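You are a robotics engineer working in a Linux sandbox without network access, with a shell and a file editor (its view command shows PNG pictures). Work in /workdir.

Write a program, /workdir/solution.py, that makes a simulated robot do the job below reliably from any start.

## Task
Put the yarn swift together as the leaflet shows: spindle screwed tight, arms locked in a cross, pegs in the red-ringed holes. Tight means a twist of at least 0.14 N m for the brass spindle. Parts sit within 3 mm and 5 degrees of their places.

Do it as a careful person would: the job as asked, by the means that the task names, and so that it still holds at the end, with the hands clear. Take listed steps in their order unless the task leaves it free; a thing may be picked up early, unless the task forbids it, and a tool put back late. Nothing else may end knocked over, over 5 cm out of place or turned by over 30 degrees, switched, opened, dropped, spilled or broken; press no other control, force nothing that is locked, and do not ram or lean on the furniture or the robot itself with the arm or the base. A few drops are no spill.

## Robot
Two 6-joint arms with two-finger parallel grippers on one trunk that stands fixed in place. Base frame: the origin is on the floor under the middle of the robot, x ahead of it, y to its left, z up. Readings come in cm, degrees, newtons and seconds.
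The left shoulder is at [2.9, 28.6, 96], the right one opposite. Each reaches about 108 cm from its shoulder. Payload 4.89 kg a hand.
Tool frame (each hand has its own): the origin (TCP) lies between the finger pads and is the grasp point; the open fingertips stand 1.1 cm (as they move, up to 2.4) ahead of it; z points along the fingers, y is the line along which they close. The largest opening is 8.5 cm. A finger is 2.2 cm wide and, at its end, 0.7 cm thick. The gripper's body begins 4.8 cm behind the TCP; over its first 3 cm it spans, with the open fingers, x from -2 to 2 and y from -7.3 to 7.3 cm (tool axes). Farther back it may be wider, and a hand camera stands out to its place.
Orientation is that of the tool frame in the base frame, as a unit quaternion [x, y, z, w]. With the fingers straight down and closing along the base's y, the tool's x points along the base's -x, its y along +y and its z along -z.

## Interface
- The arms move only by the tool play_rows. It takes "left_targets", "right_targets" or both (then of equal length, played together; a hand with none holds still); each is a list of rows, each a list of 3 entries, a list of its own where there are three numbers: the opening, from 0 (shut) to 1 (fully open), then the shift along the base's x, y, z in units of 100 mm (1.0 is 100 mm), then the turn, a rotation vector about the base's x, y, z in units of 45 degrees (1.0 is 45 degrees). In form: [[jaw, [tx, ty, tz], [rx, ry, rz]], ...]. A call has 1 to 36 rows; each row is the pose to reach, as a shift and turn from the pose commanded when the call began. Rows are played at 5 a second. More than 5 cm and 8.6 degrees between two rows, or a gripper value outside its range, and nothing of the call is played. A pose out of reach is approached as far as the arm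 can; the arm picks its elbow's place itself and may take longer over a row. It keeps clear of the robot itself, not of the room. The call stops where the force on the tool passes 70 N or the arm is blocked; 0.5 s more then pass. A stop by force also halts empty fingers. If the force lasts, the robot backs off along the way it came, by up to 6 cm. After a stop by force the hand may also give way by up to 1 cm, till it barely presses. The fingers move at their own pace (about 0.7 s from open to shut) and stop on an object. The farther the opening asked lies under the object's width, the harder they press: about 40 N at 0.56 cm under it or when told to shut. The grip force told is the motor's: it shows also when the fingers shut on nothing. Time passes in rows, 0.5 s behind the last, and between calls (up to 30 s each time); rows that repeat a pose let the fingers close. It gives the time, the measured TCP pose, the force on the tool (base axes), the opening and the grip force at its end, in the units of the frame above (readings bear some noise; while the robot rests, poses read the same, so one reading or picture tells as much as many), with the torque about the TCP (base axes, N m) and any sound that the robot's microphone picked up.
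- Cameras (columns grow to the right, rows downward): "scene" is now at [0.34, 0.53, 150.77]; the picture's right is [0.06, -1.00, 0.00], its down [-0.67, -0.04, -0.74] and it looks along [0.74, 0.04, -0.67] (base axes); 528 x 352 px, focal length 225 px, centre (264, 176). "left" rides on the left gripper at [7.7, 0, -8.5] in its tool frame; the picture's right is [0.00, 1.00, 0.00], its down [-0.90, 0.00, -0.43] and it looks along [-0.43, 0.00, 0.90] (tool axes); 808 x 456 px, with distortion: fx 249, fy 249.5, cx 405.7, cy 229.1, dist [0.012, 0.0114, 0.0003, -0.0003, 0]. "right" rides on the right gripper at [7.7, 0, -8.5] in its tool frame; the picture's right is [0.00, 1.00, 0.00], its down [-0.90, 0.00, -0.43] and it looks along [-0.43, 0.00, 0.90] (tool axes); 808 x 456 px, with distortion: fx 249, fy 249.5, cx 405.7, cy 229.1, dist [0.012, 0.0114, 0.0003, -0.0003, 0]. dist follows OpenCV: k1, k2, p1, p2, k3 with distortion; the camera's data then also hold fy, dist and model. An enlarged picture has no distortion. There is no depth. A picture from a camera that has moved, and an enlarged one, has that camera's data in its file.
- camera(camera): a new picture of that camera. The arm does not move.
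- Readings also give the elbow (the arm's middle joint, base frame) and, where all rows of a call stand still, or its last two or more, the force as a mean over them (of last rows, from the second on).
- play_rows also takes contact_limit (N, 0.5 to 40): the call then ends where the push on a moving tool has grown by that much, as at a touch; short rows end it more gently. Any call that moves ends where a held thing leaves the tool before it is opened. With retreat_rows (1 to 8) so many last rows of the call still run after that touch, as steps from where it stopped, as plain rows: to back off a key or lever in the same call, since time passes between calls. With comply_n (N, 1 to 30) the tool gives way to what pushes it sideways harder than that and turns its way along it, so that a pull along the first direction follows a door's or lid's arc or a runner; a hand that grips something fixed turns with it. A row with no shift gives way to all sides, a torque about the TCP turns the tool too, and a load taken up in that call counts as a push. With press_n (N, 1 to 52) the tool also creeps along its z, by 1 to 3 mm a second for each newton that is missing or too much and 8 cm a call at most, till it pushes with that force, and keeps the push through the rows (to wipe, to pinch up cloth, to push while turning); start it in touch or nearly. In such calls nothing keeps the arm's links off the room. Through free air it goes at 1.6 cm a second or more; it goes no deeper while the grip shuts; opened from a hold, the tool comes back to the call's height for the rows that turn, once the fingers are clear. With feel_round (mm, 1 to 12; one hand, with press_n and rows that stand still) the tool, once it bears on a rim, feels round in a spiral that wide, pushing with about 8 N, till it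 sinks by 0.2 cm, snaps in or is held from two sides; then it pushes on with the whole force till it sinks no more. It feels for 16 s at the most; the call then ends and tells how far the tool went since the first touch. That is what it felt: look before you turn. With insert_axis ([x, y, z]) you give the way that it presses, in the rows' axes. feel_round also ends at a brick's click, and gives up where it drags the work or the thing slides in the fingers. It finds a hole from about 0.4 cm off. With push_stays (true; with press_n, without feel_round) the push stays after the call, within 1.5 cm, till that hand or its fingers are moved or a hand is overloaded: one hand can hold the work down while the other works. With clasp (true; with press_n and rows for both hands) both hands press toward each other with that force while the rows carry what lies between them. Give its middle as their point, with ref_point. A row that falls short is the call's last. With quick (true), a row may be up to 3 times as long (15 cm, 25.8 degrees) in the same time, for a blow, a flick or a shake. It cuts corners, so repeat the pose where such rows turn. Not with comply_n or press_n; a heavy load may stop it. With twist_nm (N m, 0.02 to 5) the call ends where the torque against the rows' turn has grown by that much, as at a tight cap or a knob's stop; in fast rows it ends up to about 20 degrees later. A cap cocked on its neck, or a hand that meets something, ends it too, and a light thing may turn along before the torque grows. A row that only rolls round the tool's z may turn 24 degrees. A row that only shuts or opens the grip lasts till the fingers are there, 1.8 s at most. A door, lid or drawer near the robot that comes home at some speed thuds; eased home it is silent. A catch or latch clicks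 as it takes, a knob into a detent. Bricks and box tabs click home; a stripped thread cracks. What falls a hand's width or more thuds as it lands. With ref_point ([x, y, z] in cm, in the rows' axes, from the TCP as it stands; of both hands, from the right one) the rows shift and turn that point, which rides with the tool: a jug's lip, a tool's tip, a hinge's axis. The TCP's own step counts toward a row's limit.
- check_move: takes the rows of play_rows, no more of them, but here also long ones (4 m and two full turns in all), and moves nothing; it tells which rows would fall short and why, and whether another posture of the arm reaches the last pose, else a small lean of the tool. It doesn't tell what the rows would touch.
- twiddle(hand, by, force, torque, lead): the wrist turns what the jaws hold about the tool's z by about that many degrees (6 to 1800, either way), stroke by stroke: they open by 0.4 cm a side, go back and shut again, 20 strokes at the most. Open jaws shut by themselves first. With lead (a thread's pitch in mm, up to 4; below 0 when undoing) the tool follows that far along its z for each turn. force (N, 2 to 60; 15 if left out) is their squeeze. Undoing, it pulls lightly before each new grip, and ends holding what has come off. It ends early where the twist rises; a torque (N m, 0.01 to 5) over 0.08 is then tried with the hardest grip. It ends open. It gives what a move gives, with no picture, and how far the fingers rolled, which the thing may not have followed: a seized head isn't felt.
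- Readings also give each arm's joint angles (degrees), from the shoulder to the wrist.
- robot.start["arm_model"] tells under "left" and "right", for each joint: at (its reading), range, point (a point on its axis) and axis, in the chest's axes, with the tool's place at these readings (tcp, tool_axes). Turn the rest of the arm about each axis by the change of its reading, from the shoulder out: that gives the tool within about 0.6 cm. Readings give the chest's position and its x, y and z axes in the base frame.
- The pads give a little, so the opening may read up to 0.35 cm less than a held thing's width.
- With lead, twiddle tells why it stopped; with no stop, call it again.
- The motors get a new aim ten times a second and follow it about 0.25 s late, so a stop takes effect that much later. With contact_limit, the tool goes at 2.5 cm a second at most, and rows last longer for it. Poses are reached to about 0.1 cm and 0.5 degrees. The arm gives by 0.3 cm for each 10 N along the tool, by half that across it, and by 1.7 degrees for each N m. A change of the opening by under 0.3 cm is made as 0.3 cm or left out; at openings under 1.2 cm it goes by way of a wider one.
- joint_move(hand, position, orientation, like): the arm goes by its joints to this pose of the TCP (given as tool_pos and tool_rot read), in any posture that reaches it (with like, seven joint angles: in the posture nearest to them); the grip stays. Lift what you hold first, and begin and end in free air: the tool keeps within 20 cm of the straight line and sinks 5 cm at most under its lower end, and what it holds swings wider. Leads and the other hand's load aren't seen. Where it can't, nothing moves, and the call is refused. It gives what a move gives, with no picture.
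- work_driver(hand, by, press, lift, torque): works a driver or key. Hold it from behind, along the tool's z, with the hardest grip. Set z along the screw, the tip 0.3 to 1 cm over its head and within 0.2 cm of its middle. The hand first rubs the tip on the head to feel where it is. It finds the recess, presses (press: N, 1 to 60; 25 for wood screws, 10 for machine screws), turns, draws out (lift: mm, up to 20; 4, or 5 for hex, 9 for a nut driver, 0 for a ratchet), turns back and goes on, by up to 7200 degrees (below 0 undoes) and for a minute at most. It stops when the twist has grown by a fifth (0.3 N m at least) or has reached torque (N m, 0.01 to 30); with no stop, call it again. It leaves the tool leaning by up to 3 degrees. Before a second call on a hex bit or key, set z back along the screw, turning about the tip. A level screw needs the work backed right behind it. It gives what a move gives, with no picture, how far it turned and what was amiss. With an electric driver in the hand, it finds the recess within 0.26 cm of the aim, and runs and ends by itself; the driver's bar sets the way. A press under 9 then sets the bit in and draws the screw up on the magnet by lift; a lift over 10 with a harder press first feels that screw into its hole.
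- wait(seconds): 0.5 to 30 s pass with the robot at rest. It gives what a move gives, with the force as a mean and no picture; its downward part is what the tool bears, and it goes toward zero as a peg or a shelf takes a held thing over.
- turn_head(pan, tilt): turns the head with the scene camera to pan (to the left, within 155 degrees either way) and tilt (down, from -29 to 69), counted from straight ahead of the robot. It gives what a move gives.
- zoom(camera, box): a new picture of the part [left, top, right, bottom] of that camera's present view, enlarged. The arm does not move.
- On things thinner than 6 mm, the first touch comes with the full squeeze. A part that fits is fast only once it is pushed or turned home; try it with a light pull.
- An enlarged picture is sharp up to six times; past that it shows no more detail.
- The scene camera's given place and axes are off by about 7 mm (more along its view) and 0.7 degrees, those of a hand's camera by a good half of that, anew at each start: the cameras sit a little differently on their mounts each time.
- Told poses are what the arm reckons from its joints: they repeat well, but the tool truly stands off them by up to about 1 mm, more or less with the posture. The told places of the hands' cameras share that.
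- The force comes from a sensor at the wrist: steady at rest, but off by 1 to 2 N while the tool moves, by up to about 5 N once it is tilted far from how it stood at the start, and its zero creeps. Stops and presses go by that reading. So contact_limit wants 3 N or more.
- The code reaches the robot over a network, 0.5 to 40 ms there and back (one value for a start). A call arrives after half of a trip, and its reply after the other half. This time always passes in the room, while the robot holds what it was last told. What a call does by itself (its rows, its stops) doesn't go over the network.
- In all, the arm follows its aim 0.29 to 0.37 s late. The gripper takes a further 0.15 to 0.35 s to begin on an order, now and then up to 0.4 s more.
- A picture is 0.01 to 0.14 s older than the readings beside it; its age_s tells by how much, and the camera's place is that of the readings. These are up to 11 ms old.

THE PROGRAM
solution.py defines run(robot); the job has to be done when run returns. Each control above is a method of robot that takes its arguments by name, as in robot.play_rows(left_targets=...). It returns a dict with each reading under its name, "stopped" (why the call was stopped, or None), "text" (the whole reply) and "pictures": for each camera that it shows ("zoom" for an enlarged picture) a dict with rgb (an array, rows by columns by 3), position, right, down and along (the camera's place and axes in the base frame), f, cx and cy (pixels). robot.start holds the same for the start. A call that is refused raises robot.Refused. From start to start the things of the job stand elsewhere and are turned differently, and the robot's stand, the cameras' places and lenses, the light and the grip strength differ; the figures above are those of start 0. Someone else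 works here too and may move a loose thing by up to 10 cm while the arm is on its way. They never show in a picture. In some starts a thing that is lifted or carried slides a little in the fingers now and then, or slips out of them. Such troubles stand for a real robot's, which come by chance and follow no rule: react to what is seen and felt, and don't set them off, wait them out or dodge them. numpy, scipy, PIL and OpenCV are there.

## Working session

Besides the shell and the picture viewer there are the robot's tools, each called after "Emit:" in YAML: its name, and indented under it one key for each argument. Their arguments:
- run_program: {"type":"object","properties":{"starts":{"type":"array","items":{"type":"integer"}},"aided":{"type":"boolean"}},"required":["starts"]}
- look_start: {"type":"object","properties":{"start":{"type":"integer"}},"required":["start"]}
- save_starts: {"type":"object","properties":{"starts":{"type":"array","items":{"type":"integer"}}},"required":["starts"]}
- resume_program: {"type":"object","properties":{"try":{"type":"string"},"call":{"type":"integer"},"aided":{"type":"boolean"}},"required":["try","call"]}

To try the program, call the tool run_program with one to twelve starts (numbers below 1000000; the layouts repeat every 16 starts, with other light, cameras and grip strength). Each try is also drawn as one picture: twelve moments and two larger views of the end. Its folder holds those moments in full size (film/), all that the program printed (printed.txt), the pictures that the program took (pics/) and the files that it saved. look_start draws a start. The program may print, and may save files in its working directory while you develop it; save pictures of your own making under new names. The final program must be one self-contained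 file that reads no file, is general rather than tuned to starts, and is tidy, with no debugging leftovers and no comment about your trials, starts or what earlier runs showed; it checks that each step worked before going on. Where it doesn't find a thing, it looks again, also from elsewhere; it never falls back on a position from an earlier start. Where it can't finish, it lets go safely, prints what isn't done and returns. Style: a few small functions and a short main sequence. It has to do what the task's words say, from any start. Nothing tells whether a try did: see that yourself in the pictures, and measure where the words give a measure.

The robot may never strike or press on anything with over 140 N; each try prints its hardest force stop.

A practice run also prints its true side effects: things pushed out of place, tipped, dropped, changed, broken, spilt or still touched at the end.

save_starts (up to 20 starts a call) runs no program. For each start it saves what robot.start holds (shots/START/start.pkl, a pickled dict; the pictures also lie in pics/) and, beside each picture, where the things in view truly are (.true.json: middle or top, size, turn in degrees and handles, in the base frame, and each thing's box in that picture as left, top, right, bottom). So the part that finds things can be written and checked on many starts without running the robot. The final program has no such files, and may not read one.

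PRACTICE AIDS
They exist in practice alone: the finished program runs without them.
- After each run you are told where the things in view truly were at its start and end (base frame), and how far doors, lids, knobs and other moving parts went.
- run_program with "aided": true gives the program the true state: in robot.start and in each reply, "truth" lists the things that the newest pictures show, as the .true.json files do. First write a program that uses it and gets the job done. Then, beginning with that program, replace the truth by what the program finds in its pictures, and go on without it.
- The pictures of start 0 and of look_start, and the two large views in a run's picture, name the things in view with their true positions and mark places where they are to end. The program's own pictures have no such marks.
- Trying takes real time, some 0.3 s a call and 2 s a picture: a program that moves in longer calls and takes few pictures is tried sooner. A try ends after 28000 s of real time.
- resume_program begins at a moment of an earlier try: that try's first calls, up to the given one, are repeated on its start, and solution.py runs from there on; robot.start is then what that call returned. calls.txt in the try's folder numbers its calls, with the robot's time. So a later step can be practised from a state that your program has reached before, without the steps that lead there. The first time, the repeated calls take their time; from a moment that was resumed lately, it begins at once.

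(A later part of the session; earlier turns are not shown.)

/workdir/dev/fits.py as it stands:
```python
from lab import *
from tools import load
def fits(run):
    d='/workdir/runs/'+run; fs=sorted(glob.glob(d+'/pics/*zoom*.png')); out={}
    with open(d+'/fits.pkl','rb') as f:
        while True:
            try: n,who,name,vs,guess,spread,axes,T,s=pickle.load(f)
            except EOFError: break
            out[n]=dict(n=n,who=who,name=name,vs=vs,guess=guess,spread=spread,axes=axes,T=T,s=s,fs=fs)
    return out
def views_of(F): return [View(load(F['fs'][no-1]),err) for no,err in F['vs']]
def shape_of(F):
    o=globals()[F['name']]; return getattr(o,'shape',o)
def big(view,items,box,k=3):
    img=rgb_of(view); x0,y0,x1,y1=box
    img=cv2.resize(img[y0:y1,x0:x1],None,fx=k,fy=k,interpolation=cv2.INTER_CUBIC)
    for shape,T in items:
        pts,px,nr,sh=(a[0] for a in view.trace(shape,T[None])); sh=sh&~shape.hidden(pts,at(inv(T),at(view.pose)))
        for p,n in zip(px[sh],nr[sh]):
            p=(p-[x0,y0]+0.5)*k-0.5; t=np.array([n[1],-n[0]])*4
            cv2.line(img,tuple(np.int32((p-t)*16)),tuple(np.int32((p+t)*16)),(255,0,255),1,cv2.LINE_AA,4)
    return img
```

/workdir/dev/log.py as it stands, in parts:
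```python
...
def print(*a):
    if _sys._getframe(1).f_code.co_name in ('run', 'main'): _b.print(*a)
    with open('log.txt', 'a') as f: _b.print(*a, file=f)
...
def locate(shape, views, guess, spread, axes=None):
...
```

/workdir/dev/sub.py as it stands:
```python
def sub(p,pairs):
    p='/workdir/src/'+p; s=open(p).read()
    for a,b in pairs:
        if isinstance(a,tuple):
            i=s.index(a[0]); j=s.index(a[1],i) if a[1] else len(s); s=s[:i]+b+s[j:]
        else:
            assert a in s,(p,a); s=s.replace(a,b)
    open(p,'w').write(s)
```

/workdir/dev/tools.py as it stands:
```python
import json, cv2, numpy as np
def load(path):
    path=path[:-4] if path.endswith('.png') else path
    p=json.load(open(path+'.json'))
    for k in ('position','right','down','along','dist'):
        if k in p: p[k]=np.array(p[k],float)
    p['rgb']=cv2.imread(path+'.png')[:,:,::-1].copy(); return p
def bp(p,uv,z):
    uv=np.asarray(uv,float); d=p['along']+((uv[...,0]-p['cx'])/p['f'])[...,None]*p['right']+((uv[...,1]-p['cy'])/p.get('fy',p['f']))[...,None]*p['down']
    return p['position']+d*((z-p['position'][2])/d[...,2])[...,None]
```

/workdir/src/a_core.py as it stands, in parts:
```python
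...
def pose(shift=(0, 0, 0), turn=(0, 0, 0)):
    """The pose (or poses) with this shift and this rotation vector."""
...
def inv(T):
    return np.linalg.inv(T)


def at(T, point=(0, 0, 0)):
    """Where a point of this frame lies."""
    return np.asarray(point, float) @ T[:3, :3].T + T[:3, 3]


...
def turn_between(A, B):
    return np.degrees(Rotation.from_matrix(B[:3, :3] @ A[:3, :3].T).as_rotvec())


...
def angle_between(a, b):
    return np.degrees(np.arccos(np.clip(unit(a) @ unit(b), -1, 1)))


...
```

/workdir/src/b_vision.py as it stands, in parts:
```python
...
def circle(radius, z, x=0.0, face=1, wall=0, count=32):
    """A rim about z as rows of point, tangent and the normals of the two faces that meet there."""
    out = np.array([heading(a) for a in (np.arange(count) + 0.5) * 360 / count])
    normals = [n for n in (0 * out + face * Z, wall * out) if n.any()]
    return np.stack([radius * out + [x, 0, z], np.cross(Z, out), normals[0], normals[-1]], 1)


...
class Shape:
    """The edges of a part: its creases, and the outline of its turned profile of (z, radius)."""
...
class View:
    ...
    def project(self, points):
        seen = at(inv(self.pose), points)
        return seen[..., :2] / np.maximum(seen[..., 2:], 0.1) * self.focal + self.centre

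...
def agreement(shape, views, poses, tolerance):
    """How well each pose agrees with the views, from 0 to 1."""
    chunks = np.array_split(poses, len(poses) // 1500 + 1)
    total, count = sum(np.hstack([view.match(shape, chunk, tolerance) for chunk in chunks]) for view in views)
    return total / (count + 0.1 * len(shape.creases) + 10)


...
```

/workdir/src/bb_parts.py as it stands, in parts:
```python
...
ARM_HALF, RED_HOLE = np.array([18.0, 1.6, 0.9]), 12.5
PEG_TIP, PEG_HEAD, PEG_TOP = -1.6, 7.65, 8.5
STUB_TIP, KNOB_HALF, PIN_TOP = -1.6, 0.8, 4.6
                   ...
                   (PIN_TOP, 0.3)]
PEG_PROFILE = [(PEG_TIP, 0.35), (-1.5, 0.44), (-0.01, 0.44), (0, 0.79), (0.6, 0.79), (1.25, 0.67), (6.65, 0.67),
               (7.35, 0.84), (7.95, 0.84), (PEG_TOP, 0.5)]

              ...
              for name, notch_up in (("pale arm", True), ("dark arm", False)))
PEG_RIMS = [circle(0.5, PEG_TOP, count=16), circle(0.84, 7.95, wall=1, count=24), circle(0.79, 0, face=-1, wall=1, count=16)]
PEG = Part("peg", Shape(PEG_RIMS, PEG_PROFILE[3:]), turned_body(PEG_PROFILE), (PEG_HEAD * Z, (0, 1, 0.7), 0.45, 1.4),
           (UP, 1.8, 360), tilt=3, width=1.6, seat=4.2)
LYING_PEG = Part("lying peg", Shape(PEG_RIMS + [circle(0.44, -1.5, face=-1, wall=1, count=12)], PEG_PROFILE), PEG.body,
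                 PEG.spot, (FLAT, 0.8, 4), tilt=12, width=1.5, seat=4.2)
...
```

Emit:
resume_program:
  try: "014_start3"
  call: 463

```text
start 3: the program ran to its end; ended at 1069 s after 37 calls; force stops 0; side effects: swift peg0 is still touched; picture: runs/018_start3/film.png
truly, at the start (base frame, cm): bearing ring middle [77.5, -33.5, 76.3], turned -90.0 degrees; pale swift arm middle [97.4, 28.6, 76.0], turned -173.0 degrees; dark swift arm middle [91.1, -29.5, 76.0], turned 78.0 degrees; yarn peg middle [76.5, 33.0, 80.3], turned -90.0 degrees; yarn peg middle [76.5, 28.2, 80.3], turned -90.0 degrees; yarn peg middle [76.5, 23.4, 80.3], turned -90.0 degrees; yarn peg middle [76.5, 18.6, 80.3], turned -90.0 degrees; brass spindle middle [80.6, -16.7, 76.5], turned -37.0 degrees
truly, at the end (base frame, cm): pale swift arm middle [81.5, -2.0, 81.4], turned 96.0 degrees; dark swift arm middle [81.5, -2.0, 81.4], turned -173.0 degrees; yarn peg middle [83.0, -14.4, 87.2], turned -56.0 degrees; yarn peg middle [93.9, -0.6, 85.7], turned -147.0 degrees; brass spindle middle [81.5, -2.0, 80.4], turned 40.0 degrees; swift foot middle [81.5, -2.0, 76.6], turned -90.0 degrees; yarn swift project board middle [81.5, -2.0, 75.4], turned -90.0 degrees; yarn swift leaflet middle [115.1, -7.0, 87.3], turned -89.0 degrees
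0 0 free [-0.034  0.035  0.022] 0.65 fixed [-0.022  0.025] cam [-0. -0.  0.] [ 0.004  0.002 -0.002]
-4.5 0 free [-0.023  0.017  0.026] 0.79 fixed [-0.005  0.011] cam [-0.022 -0.011  0.017] [ 0.029 -0.017  0.007]
-4.5 0 free [-0.023  0.01   0.006] 0.8 fixed [-0.019  0.009] cam [-0.015 -0.036  0.034] [ 0.026 -0.014 -0.011]
-4.5 3 free [-0.001 -0.013  0.006] 0.79 fixed [ 0.002 -0.014] cam [-0.031 -0.017  0.053] [ 0.01  -0.027 -0.004]
-4.5 0 free [-0.026  0.008 -0.006] 0.79 fixed [-0.03   0.009] cam [-0.024 -0.036  0.063] [ 0.014 -0.017  0.007]
4.5 0 free [-0.037  0.029  0.052] 0.8 fixed [-0.019 -0.006] cam [-0.044 -0.014  0.028] [ 0.012 -0.014 -0.013]
2 0 free [-0.034  0.027  0.021] 0.8 fixed [-0.024  0.016] cam [-0.029 -0.037  0.033] [ 0.033 -0.01  -0.008]
-2 0 free [-0.003  0.01   0.013] 0.79 fixed [0.005 0.006] cam [-0.025 -0.005  0.052] [ 0.02  -0.019  0.007]
0 2 free [-0.001  0.007 -0.014] 0.8 fixed [-0.007  0.013] cam [-0.01  -0.021  0.05 ] [ 0.015  0.006 -0.006]
0 0 free [-0.023  0.018  0.022] 0.64 fixed [-0.012  0.008] cam [-0.028 -0.023  0.019] [ 0.024 -0.017  0.005]
0 -0.5 free [-0.004  0.016  0.013] 0.55 fixed [0.002 0.01 ] cam [0.005 0.001 0.03 ] [ 0.024 -0.022  0.002]
0 -0.75 free [ 0.004 -0.042 -0.229] 0.55 fixed [-0.113  0.064] cam [-0.041 -0.055  0.029] [ 0.029 -0.039 -0.003]
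```

```bash
cd /workdir/dev && grep -E "check_hold LYING|plan.*peg" ../runs/014_start3/printed.txt | cut -c1-170 | head -24; cat > pg2.py <<'E'
from fits import *
F=fits('014_start3'); ims=[]
ns=[n for n in F if F[n]['name'] in('PEG','LYING_PEG')]
print([(n,F[n]['who']) for n in ns][:14])
for n,i in ((55,0),(56,0),(57,0),(62,0)):
    f=F[n]; v=views_of(f)[i]; c=v.project(at(f['guess'],(0,0,5))).astype(int)
    x0=int(np.clip(c[0]-110,0,588))
    ims.append(big(v,[(shape_of(f),f['guess'] if f['who']=='check_hold' else f['T'])],(x0,0,x0+220,455),2.2))
cv2.imwrite('/workdir/v/a.png',np.hstack(ims))
E
python3 pg2.py
```

```text
  t725.2 plan (0.1s): peg right tool [76.41 18.51 84.87] z [ 0.1   0.43 -0.9 ] posture [  7.45 -47.56 103.57] held [3.35 0.   7.18] clear 2.0 goal [94.01 -0.89 82.32] yaw
  #57 t747.0 check_hold LYING_PEG score 0.55 at [76.51 18.56 79.4 ] moved [-0.06  0.04  0.15] turned [-0.4  -0.55  0.19] pics [84]
  #58 t747.0 check_hold LYING_PEG score 0.52 at [76.32 17.63 80.33] moved [ 0.37  0.02 -1.11] turned [ 0.07 16.93 -0.04] pics [84]
  #60 t755.4 check_hold LYING_PEG score 0.54 at [95.55 -5.14 84.92] moved [-0.01  0.02  0.05] turned [-0.03  0.3   0.02] pics [86]
  #61 t755.4 check_hold LYING_PEG score 0.49 at [96.51 -4.78 86.14] moved [-1.46  0.03 -0.61] turned [ -0.19 -11.23   0.07] pics [86]
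  t780.9 plan (0.1s): peg left tool [76.51 33.11 84.74] z [ 0.11 -0.29 -0.95] posture [ 24.03  80.46 107.14] held [2.36 0.   7.58] clear 2.3 goal [ 82.63 -14.42  82.32] y
  #65 t795.9 check_hold LYING_PEG score 0.56 at [76.52 33.03 79.43] moved [ 0.06 -0.07 -0.1 ] turned [ 0.5  -1.08 -0.16] pics [92]
  #66 t795.9 check_hold LYING_PEG score 0.57 at [76.23 33.89 80.08] moved [ 0.72 -0.06 -1.01] turned [ 0.34 10.67 -0.15] pics [92]
  #68 t806.1 check_hold LYING_PEG score 0.62 at [ 79.57 -17.71  85.4 ] moved [ 0.1   0.04 -0.58] turned [-0.05  3.24  0.03] pics [94]
  #69 t806.1 check_hold LYING_PEG score 0.62 at [ 79.53 -17.68  85.49] moved [ 0.12  0.04 -0.68] turned [-0.08  3.67  0.04] pics [94]
  #71 t815.5 check_hold LYING_PEG score 0.62 at [ 79.75 -17.76  84.97] moved [ 0.02  0.04 -0.11] turned [-0.07  0.71  0.04] pics [96]
  #72 t815.5 check_hold LYING_PEG score 0.61 at [ 79.72 -17.74  85.04] moved [ 0.04  0.04 -0.2 ] turned [-0.09  1.28  0.04] pics [96]
  #74 t824.8 check_hold LYING_PEG score 0.62 at [ 79.7  -17.87  84.87] moved [ 0.01 -0.03  0.03] turned [-0.07 -0.32  0.01] pics [98]
  #75 t824.8 check_hold LYING_PEG score 0.62 at [ 79.66 -17.84  84.96] moved [ 0.02 -0.03 -0.07] turned [-0.05  0.49  0.01] pics [98]
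  t894.0 plan (0.1s): peg left tool [76.44 33.06 84.85] z [ 0.11 -0.29 -0.95] posture [ 24.03  81.5  107.26] held [2.36 0.   7.58] clear 2.3 goal [ 82.52 -14.43  82.32] y
  #79 t910.4 check_hold LYING_PEG score 0.56 at [76.55 33.01 79.41] moved [-0.11  0.    0.07] turned [ 0.26 -1.24 -0.07] pics [108]
  #80 t910.4 check_hold LYING_PEG score 0.54 at [76.28 33.85 79.99] moved [ 0.55  0.01 -0.75] turned [ 0.18 10.29 -0.07] pics [108]
  #82 t920.7 check_hold LYING_PEG score 0.62 at [ 79.41 -17.68  85.35] moved [ 0.11  0.03 -0.5 ] turned [-0.02  3.06  0.01] pics [110]
  #83 t920.7 check_hold LYING_PEG score 0.61 at [ 79.35 -17.63  85.54] moved [ 0.13  0.03 -0.7 ] turned [-0.04  4.91  0.02] pics [110]
  #85 t930.1 check_hold LYING_PEG score 0.64 at [ 79.56 -17.87  85.  ] moved [ 0.01 -0.01 -0.11] turned [ 0.03  0.88 -0.01] pics [112]
  #86 t930.1 check_hold LYING_PEG score 0.64 at [ 79.55 -17.87  85.03] moved [ 0.02 -0.01 -0.13] turned [ 0.02  1.03 -0.01] pics [112]
  #88 t939.4 check_hold LYING_PEG score 0.64 at [ 79.51 -17.87  84.89] moved [-0.02 -0.03  0.  ] turned [-0.08 -0.01  0.03] pics [114]
  #89 t939.4 check_hold LYING_PEG score 0.64 at [ 79.51 -17.87  84.89] moved [-0.02 -0.04  0.01] turned [-0.07 -0.03  0.02] pics [114]
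  t1007.9 plan (0.1s): peg left tool [76.44 33.08 84.9 ] z [ 0.1  -0.29 -0.95] posture [ 23.93  82.3  107.36] held [2.36 0.   7.58] clear 2.3 goal [ 82.82 -14.41  82.32] 
[(55, 'inspect'), (56, 'pick'), (57, 'check_hold'), (58, 'check_hold'), (60, 'check_hold'), (61, 'check_hold'), (62, 'inspect'), (63, 'inspect'), (64, 'pick'), (65, 'check_hold'), (66, 'check_hold'), (68, 'check_hold'), (69, 'check_hold'), (71, 'check_hold')]
```

View /workdir/v/a.png

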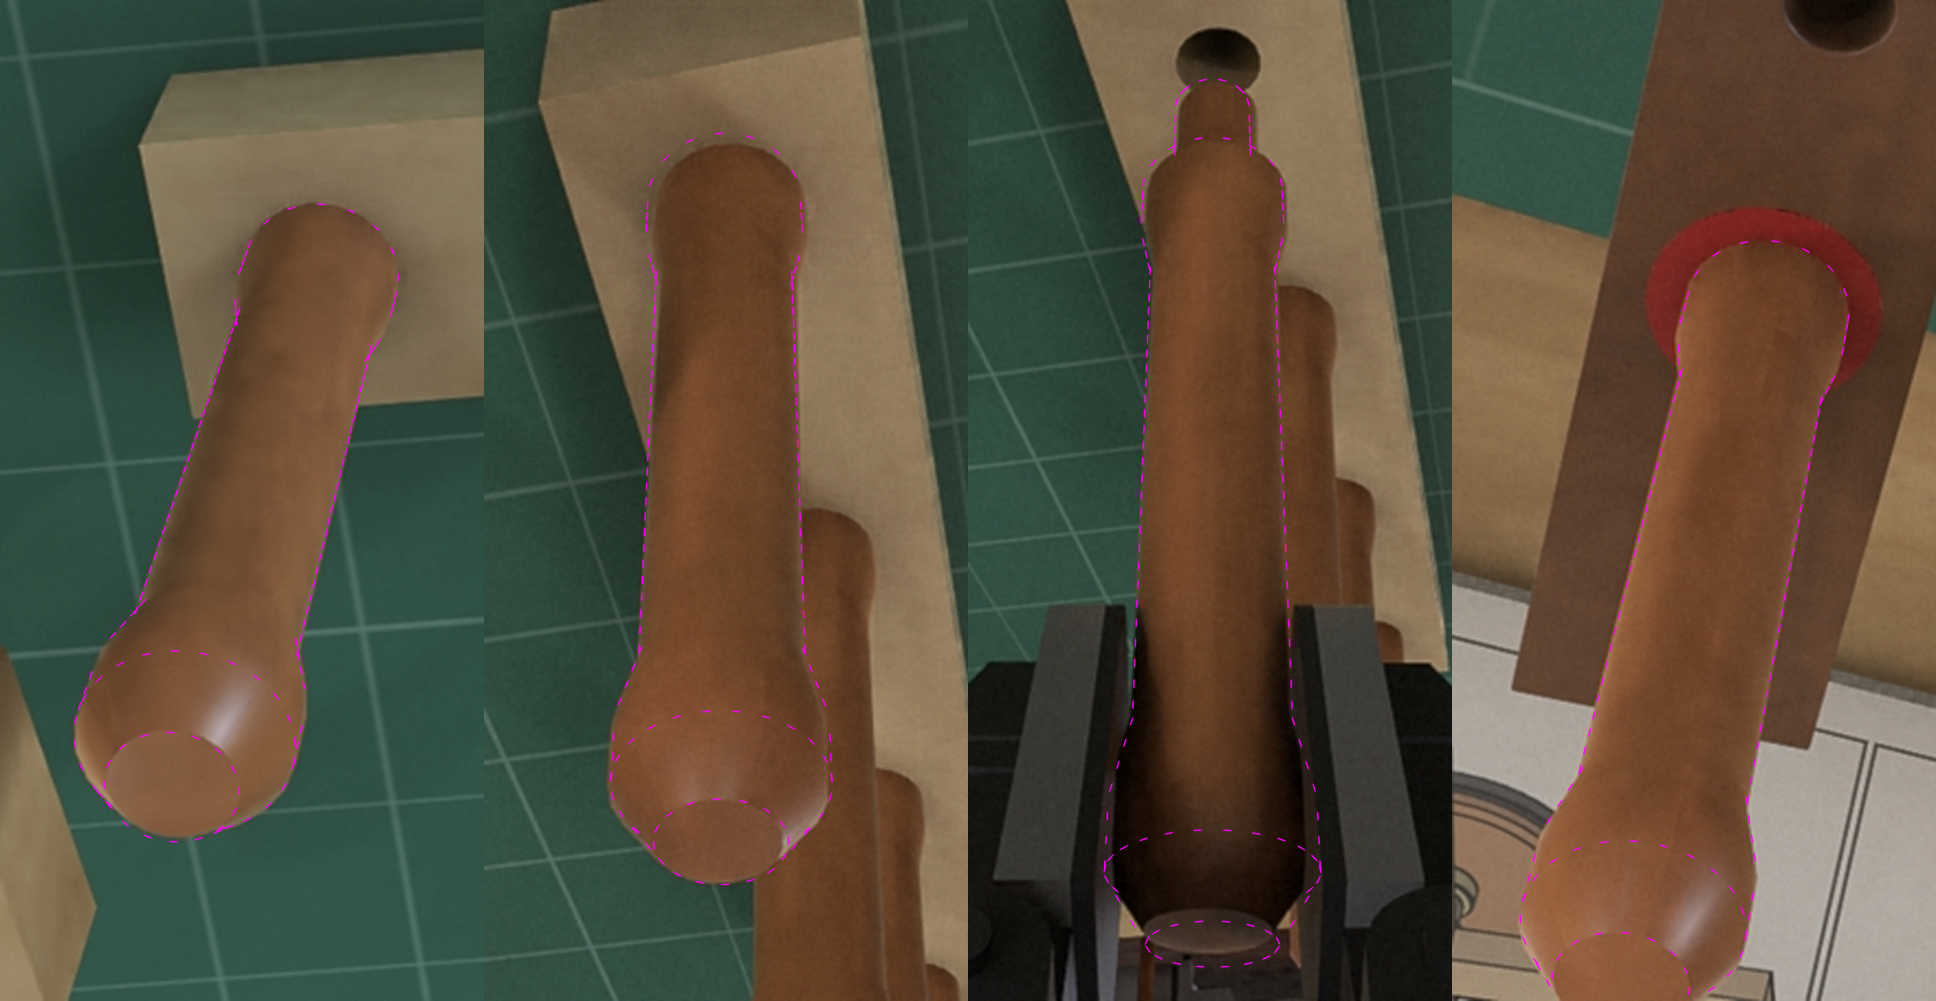

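```bash
cd /workdir/dev && cat > pg3.py <<'E'
from fits import *
names='rc zc1 zs1 rs zs2 zh1 rh zh2 rt top'.split()
def mk(p):
    rc,zc1,zs1,rs,zs2,zh1,rh,zh2,rt,top=p
    prof=[(0,rc),(zc1,rc),(zs1,rs),(zs2,rs),(zh1,rh),(zh2,rh),(top,rt)]
    return Shape([circle(rt,top,count=32),circle(rc,0,face=-1,wall=1,count=48)],prof,spacing=0.1)
sets=[]
for run in ('014_start3','014_start1','014_start11','014_start14'):
    F=fits(run); ns=[n for n in F if F[n]['name']=='PEG' and F[n]['who']=='inspect' and F[n]['s']>0.6]
    for n in ns[:5]: sets.append((views_of(F[n]),pose(at(F[n]['T']))))
print(len(sets))
p=np.array([0.79,0.6,1.25,0.67,6.65,7.35,0.84,7.95,0.5,8.5])
steps=[.01,.05,.05,.005,.05,.05,.01,.05,.01,.02]
for it in range(3):
    sh=mk(p)
    sets=[(vs,locate(sh,vs,T,[0.1,0.1,0.15,0,0,0])[0]) for vs,T in sets]
    for i,nm in enumerate(names):
        ds=np.arange(-4,5)*steps[i]; sc=[]
        for d in ds:
            q=p.copy(); q[i]+=d; s=mk(q)
            sc.append(np.mean([agreement(s,vs,T[None],0.005)[0] for vs,T in sets]))
        sc=np.array(sc); 
        if it==2: print(nm,round(p[i],3),np.round((sc-sc.max())*1000).astype(int),round(sc.max(),3))
        p[i]+=ds[sc.argmax()]
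    print(p)
print(np.array([at(T) for _,T in sets]))
sh=mk(p)
print(np.array([turn_between(T,locate(sh,vs,T,[0.2,0.2,0.2,2,2,0])[0]) for vs,T in sets]).mean(0))
E
time python3 pg3.py
```

```text
20
[0.77  0.65  1.35  0.675 6.55  7.4   0.85  7.95  0.5   8.48 ]
[0.77  0.6   1.35  0.675 6.55  7.45  0.85  7.95  0.5   8.48 ]
rc 0.77 [-37 -23 -12  -4   0  -1  -6 -15 -26] 0.766
zc1 0.6 [-5 -3 -1 -1  0  0  0 -1 -3] 0.766
zs1 1.35 [-2 -2  0 -1  0 -1 -2 -3 -4] 0.766
rs 0.675 [-24 -13  -6  -2   0  -2  -8 -17 -29] 0.766
zs2 6.55 [-6 -4 -2 -2  0 -2 -1 -5 -7] 0.766
zh1 7.45 [-8 -4 -2  0  0  0 -1 -4 -6] 0.766
rh 0.85 [-20 -11  -4  -1   0  -1  -4 -10 -18] 0.766
zh2 7.95 [-17 -11  -6  -2   0   0  -4  -3 -10] 0.766
rt 0.5 [-24 -13  -5   0   0  -4 -13 -24 -37] 0.766
top 8.48 [-45 -25 -11  -3   0  -4 -14 -28 -43] 0.766
[0.77  0.6   1.35  0.675 6.55  7.45  0.85  7.95  0.5   8.48 ]
[[ 76.483  18.635  76.909]
 [ 93.988  -0.969  82.254]
 [ 76.591  33.013  76.761]
 [ 76.529  32.972  76.851]
 [ 76.525  32.989  76.914]
 [ 76.534  13.646  76.931]
 [ 93.986  -6.528  82.354]
 [ 76.578  28.045  76.878]
 [ 81.978 -19.381  82.457]
 [ 76.554  18.446  76.915]
 [ 81.461  28.597  76.89 ]
 [ 98.82    8.514  82.392]
 [ 81.474  38.208  76.907]
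 [ 86.788  -4.446  82.344]
 [ 81.508  33.419  76.832]
 [ 76.564  23.658  76.858]
 [ 85.384  -8.906  82.194]
 [ 76.564  38.043  76.861]
 [ 93.407   6.858  82.279]
 [ 76.572  33.251  76.816]]
[ 0.022 -0.224  0.   ]
real	0m46.433s
user	0m45.755s
sys	0m0.729s
```

```bash
cd /workdir/dev && python3 - <<'E'
from sub import sub
sub('bb_parts.py',[
("PEG_TIP, PEG_HEAD, PEG_TOP = -1.6, 7.65, 8.5","PEG_TIP, PEG_HEAD, PEG_TOP = -1.6, 7.7, 8.48"),
("""(0, 0.79), (0.6, 0.79), (1.25, 0.67), (6.65, 0.67),
               (7.35, 0.84), (7.95, 0.84), (PEG_TOP, 0.5)]""","""(0, 0.77), (0.6, 0.77), (1.35, 0.675), (6.55, 0.675),
               (7.45, 0.85), (7.95, 0.85), (PEG_TOP, 0.5)]"""),
("circle(0.84, 7.95, wall=1, count=24), circle(0.79, 0, face=-1, wall=1, count=16)]","circle(0.85, 7.95, wall=1, count=24), circle(0.77, 0, face=-1, wall=1, count=24)]"),
("circle(0.44, -1.5, face=-1, wall=1, count=12)","circle(0.44, -1.5, face=-1, wall=1, count=24)"),
])
E
cat > pg4.py <<'E'
from fits import *
for run in ('014_start3','014_start1','014_start11','014_start14'):
    F=fits(run); ns=sorted(F); held=None; k=0
    for n in ns:
        f=F[n]
        if f['name']=='PEG' and f['who']=='pick': held=None; k+=1
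        if k>4: break
        if f['name']=='LYING_PEG' and f['spread'][0]==0.4:
            tool=f['axes']@pose(-Z); v=views_of(f)
            if held is None: held=inv(tool)@f['guess']; cnt=0; print(run,n,'pitch',round(angle_between(held[:3,2],-Z)))
            cnt+=1
            if cnt>2: continue
            g=tool@held; ax=pose(at(tool,Z)-at(g))@g; out=[]
            for sp in ([0,0.15,0.6,1,0,0],[0.4,.15,.4,1,4,0],[1.5,.15,1.5,1,25,0]):
                T,s=locate(LYING_PEG.shape,v,g,sp,ax); out.append(f"{s:.2f} tip {np.round(at(inv(g),at(T,PEG_TIP*Z))-PEG_TIP*Z,2)}")
            print('   ',' | '.join(out))
E
python3 pg4.py
```

```text
014_start3 57 pitch 26
    0.53 tip [ 0.   -0.06  0.04] | 0.56 tip [-0.12 -0.05 -0.1 ] | 0.44 tip [ 1.78 -0.1   1.55]
    0.50 tip [ 0.   -0.06 -0.09] | 0.54 tip [-0.15 -0.07 -0.15] | 0.49 tip [ 0.43 -0.07  0.59]
014_start3 65 pitch 18
    0.56 tip [-0.    0.08 -0.03] | 0.56 tip [0.06 0.09 0.06] | 0.54 tip [1.19 0.08 0.61]
    0.61 tip [ 0.    0.04 -0.02] | 0.61 tip [0.38 0.04 0.54] | 0.62 tip [0.46 0.04 0.65]
014_start3 79 pitch 18
    0.50 tip [-0.    0.01  0.16] | 0.57 tip [-0.16  0.01 -0.05] | 0.54 tip [0.97 0.   0.45]
    0.54 tip [-0.   -0.03  0.13] | 0.64 tip [ 0.24 -0.03  0.48] | 0.64 tip [ 0.24 -0.03  0.48]
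014_start3 93 pitch 18
    0.52 tip [-0.    0.09  0.25] | 0.57 tip [-0.26  0.09 -0.09] | 0.53 tip [0.92 0.11 0.5 ]
    0.59 tip [0.   0.07 0.21] | 0.62 tip [0.16 0.07 0.45] | 0.62 tip [0.16 0.07 0.44]
014_start1 58 pitch 18
    0.55 tip [-0.   -0.07 -0.1 ] | 0.59 tip [-0.11 -0.07 -0.11] | 0.60 tip [ 1.27 -0.06  1.04]
    0.57 tip [ 0.   -0.08 -0.11] | 0.59 tip [-0.11 -0.08 -0.21] | 0.56 tip [ 0.24 -0.06  0.34]
014_start1 66 pitch 26
    0.43 tip [ 0.   -0.02  0.08] | 0.50 tip [-0.18 -0.01 -0.14] | 0.52 tip [ 1.35 -0.02  0.87]
    0.54 tip [0.   0.04 0.12] | 0.60 tip [-0.21  0.06 -0.17] | 0.60 tip [0.67 0.02 0.98]
014_start1 74 pitch 0
    0.55 tip [ 0.   -0.01 -0.08] | 0.55 tip [ 0.06 -0.01 -0.1 ] | 0.58 tip [ 0.93 -0.01  1.05]
    0.55 tip [-0.   -0.07 -0.1 ] | 0.58 tip [ 0.08 -0.05 -0.08] | 0.56 tip [ 0.5  -0.04  1.01]
014_start1 88 pitch 0
    0.54 tip [-0.    0.04 -0.04] | 0.56 tip [-0.06  0.04 -0.11] | 0.54 tip [ 0.78 -0.02  1.17]
    0.55 tip [-0.    0.01 -0.05] | 0.56 tip [-0.06  0.01 -0.05] | 0.56 tip [0.38 0.01 1.07]
014_start11 38 pitch 26
    0.57 tip [-0.   -0.03 -0.08] | 0.59 tip [-0.07 -0.03 -0.12] | 0.54 tip [ 0.94 -0.01  0.16]
    0.59 tip [-0.   -0.   -0.08] | 0.61 tip [-0.1  -0.02 -0.18] | 0.61 tip [-0.11 -0.02 -0.2 ]
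014_start11 46 pitch 10
    0.52 tip [ 0.   -0.08 -0.05] | 0.53 tip [-0.03 -0.08 -0.11] | 0.55 tip [ 1.   -0.04  0.85]
    0.61 tip [ 0.   -0.03 -0.09] | 0.61 tip [ 0.02 -0.04 -0.1 ] | 0.59 tip [ 0.58 -0.01  0.96]
014_start11 54 pitch 0
    0.56 tip [0.   0.1  0.02] | 0.57 tip [-0.02  0.1  -0.05] | 0.54 tip [0.62 0.08 0.66]
    0.58 tip [0.   0.06 0.04] | 0.58 tip [-0.04  0.05 -0.04] | 0.58 tip [-0.04  0.05 -0.05]
014_start11 62 pitch 0
    0.57 tip [-0.    0.05 -0.03] | 0.58 tip [ 0.04  0.03 -0.12] | 0.54 tip [0.89 0.08 0.99]
    0.51 tip [-0.    0.07 -0.08] | 0.52 tip [ 0.06  0.06 -0.14] | 0.47 tip [0.64 0.08 1.33]
014_start14 44 pitch 18
    0.51 tip [-0.   -0.06  0.  ] | 0.57 tip [-0.15 -0.07 -0.03] | 0.58 tip [ 1.12 -0.04  0.68]
    0.49 tip [ 0.   -0.05 -0.01] | 0.55 tip [-0.17 -0.06 -0.06] | 0.59 tip [ 0.4  -0.03  0.78]
014_start14 52 pitch 18
    0.57 tip [0.   0.03 0.03] | 0.57 tip [0.   0.04 0.04] | 0.57 tip [1.   0.02 0.53]
    0.56 tip [-0.    0.06  0.01] | 0.57 tip [-0.01  0.06 -0.01] | 0.56 tip [0.4  0.05 0.54]
014_start14 60 pitch 0
    0.59 tip [-0.   -0.03 -0.05] | 0.58 tip [ 0.02 -0.03 -0.03] | 0.61 tip [ 0.76 -0.04  0.68]
    0.50 tip [ 0.   -0.04 -0.  ] | 0.51 tip [-0.02 -0.04 -0.02] | 0.32 tip [-4.5  -0.14  0.85]
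014_start14 68 pitch 0
    0.60 tip [-0.   -0.02 -0.18] | 0.60 tip [ 0.13  0.02 -0.07] | 0.60 tip [ 0.89 -0.02  0.69]
    0.62 tip [ 0.    0.05 -0.17] | 0.63 tip [ 0.13  0.02 -0.06] | 0.59 tip [ 0.45 -0.    0.67]
```

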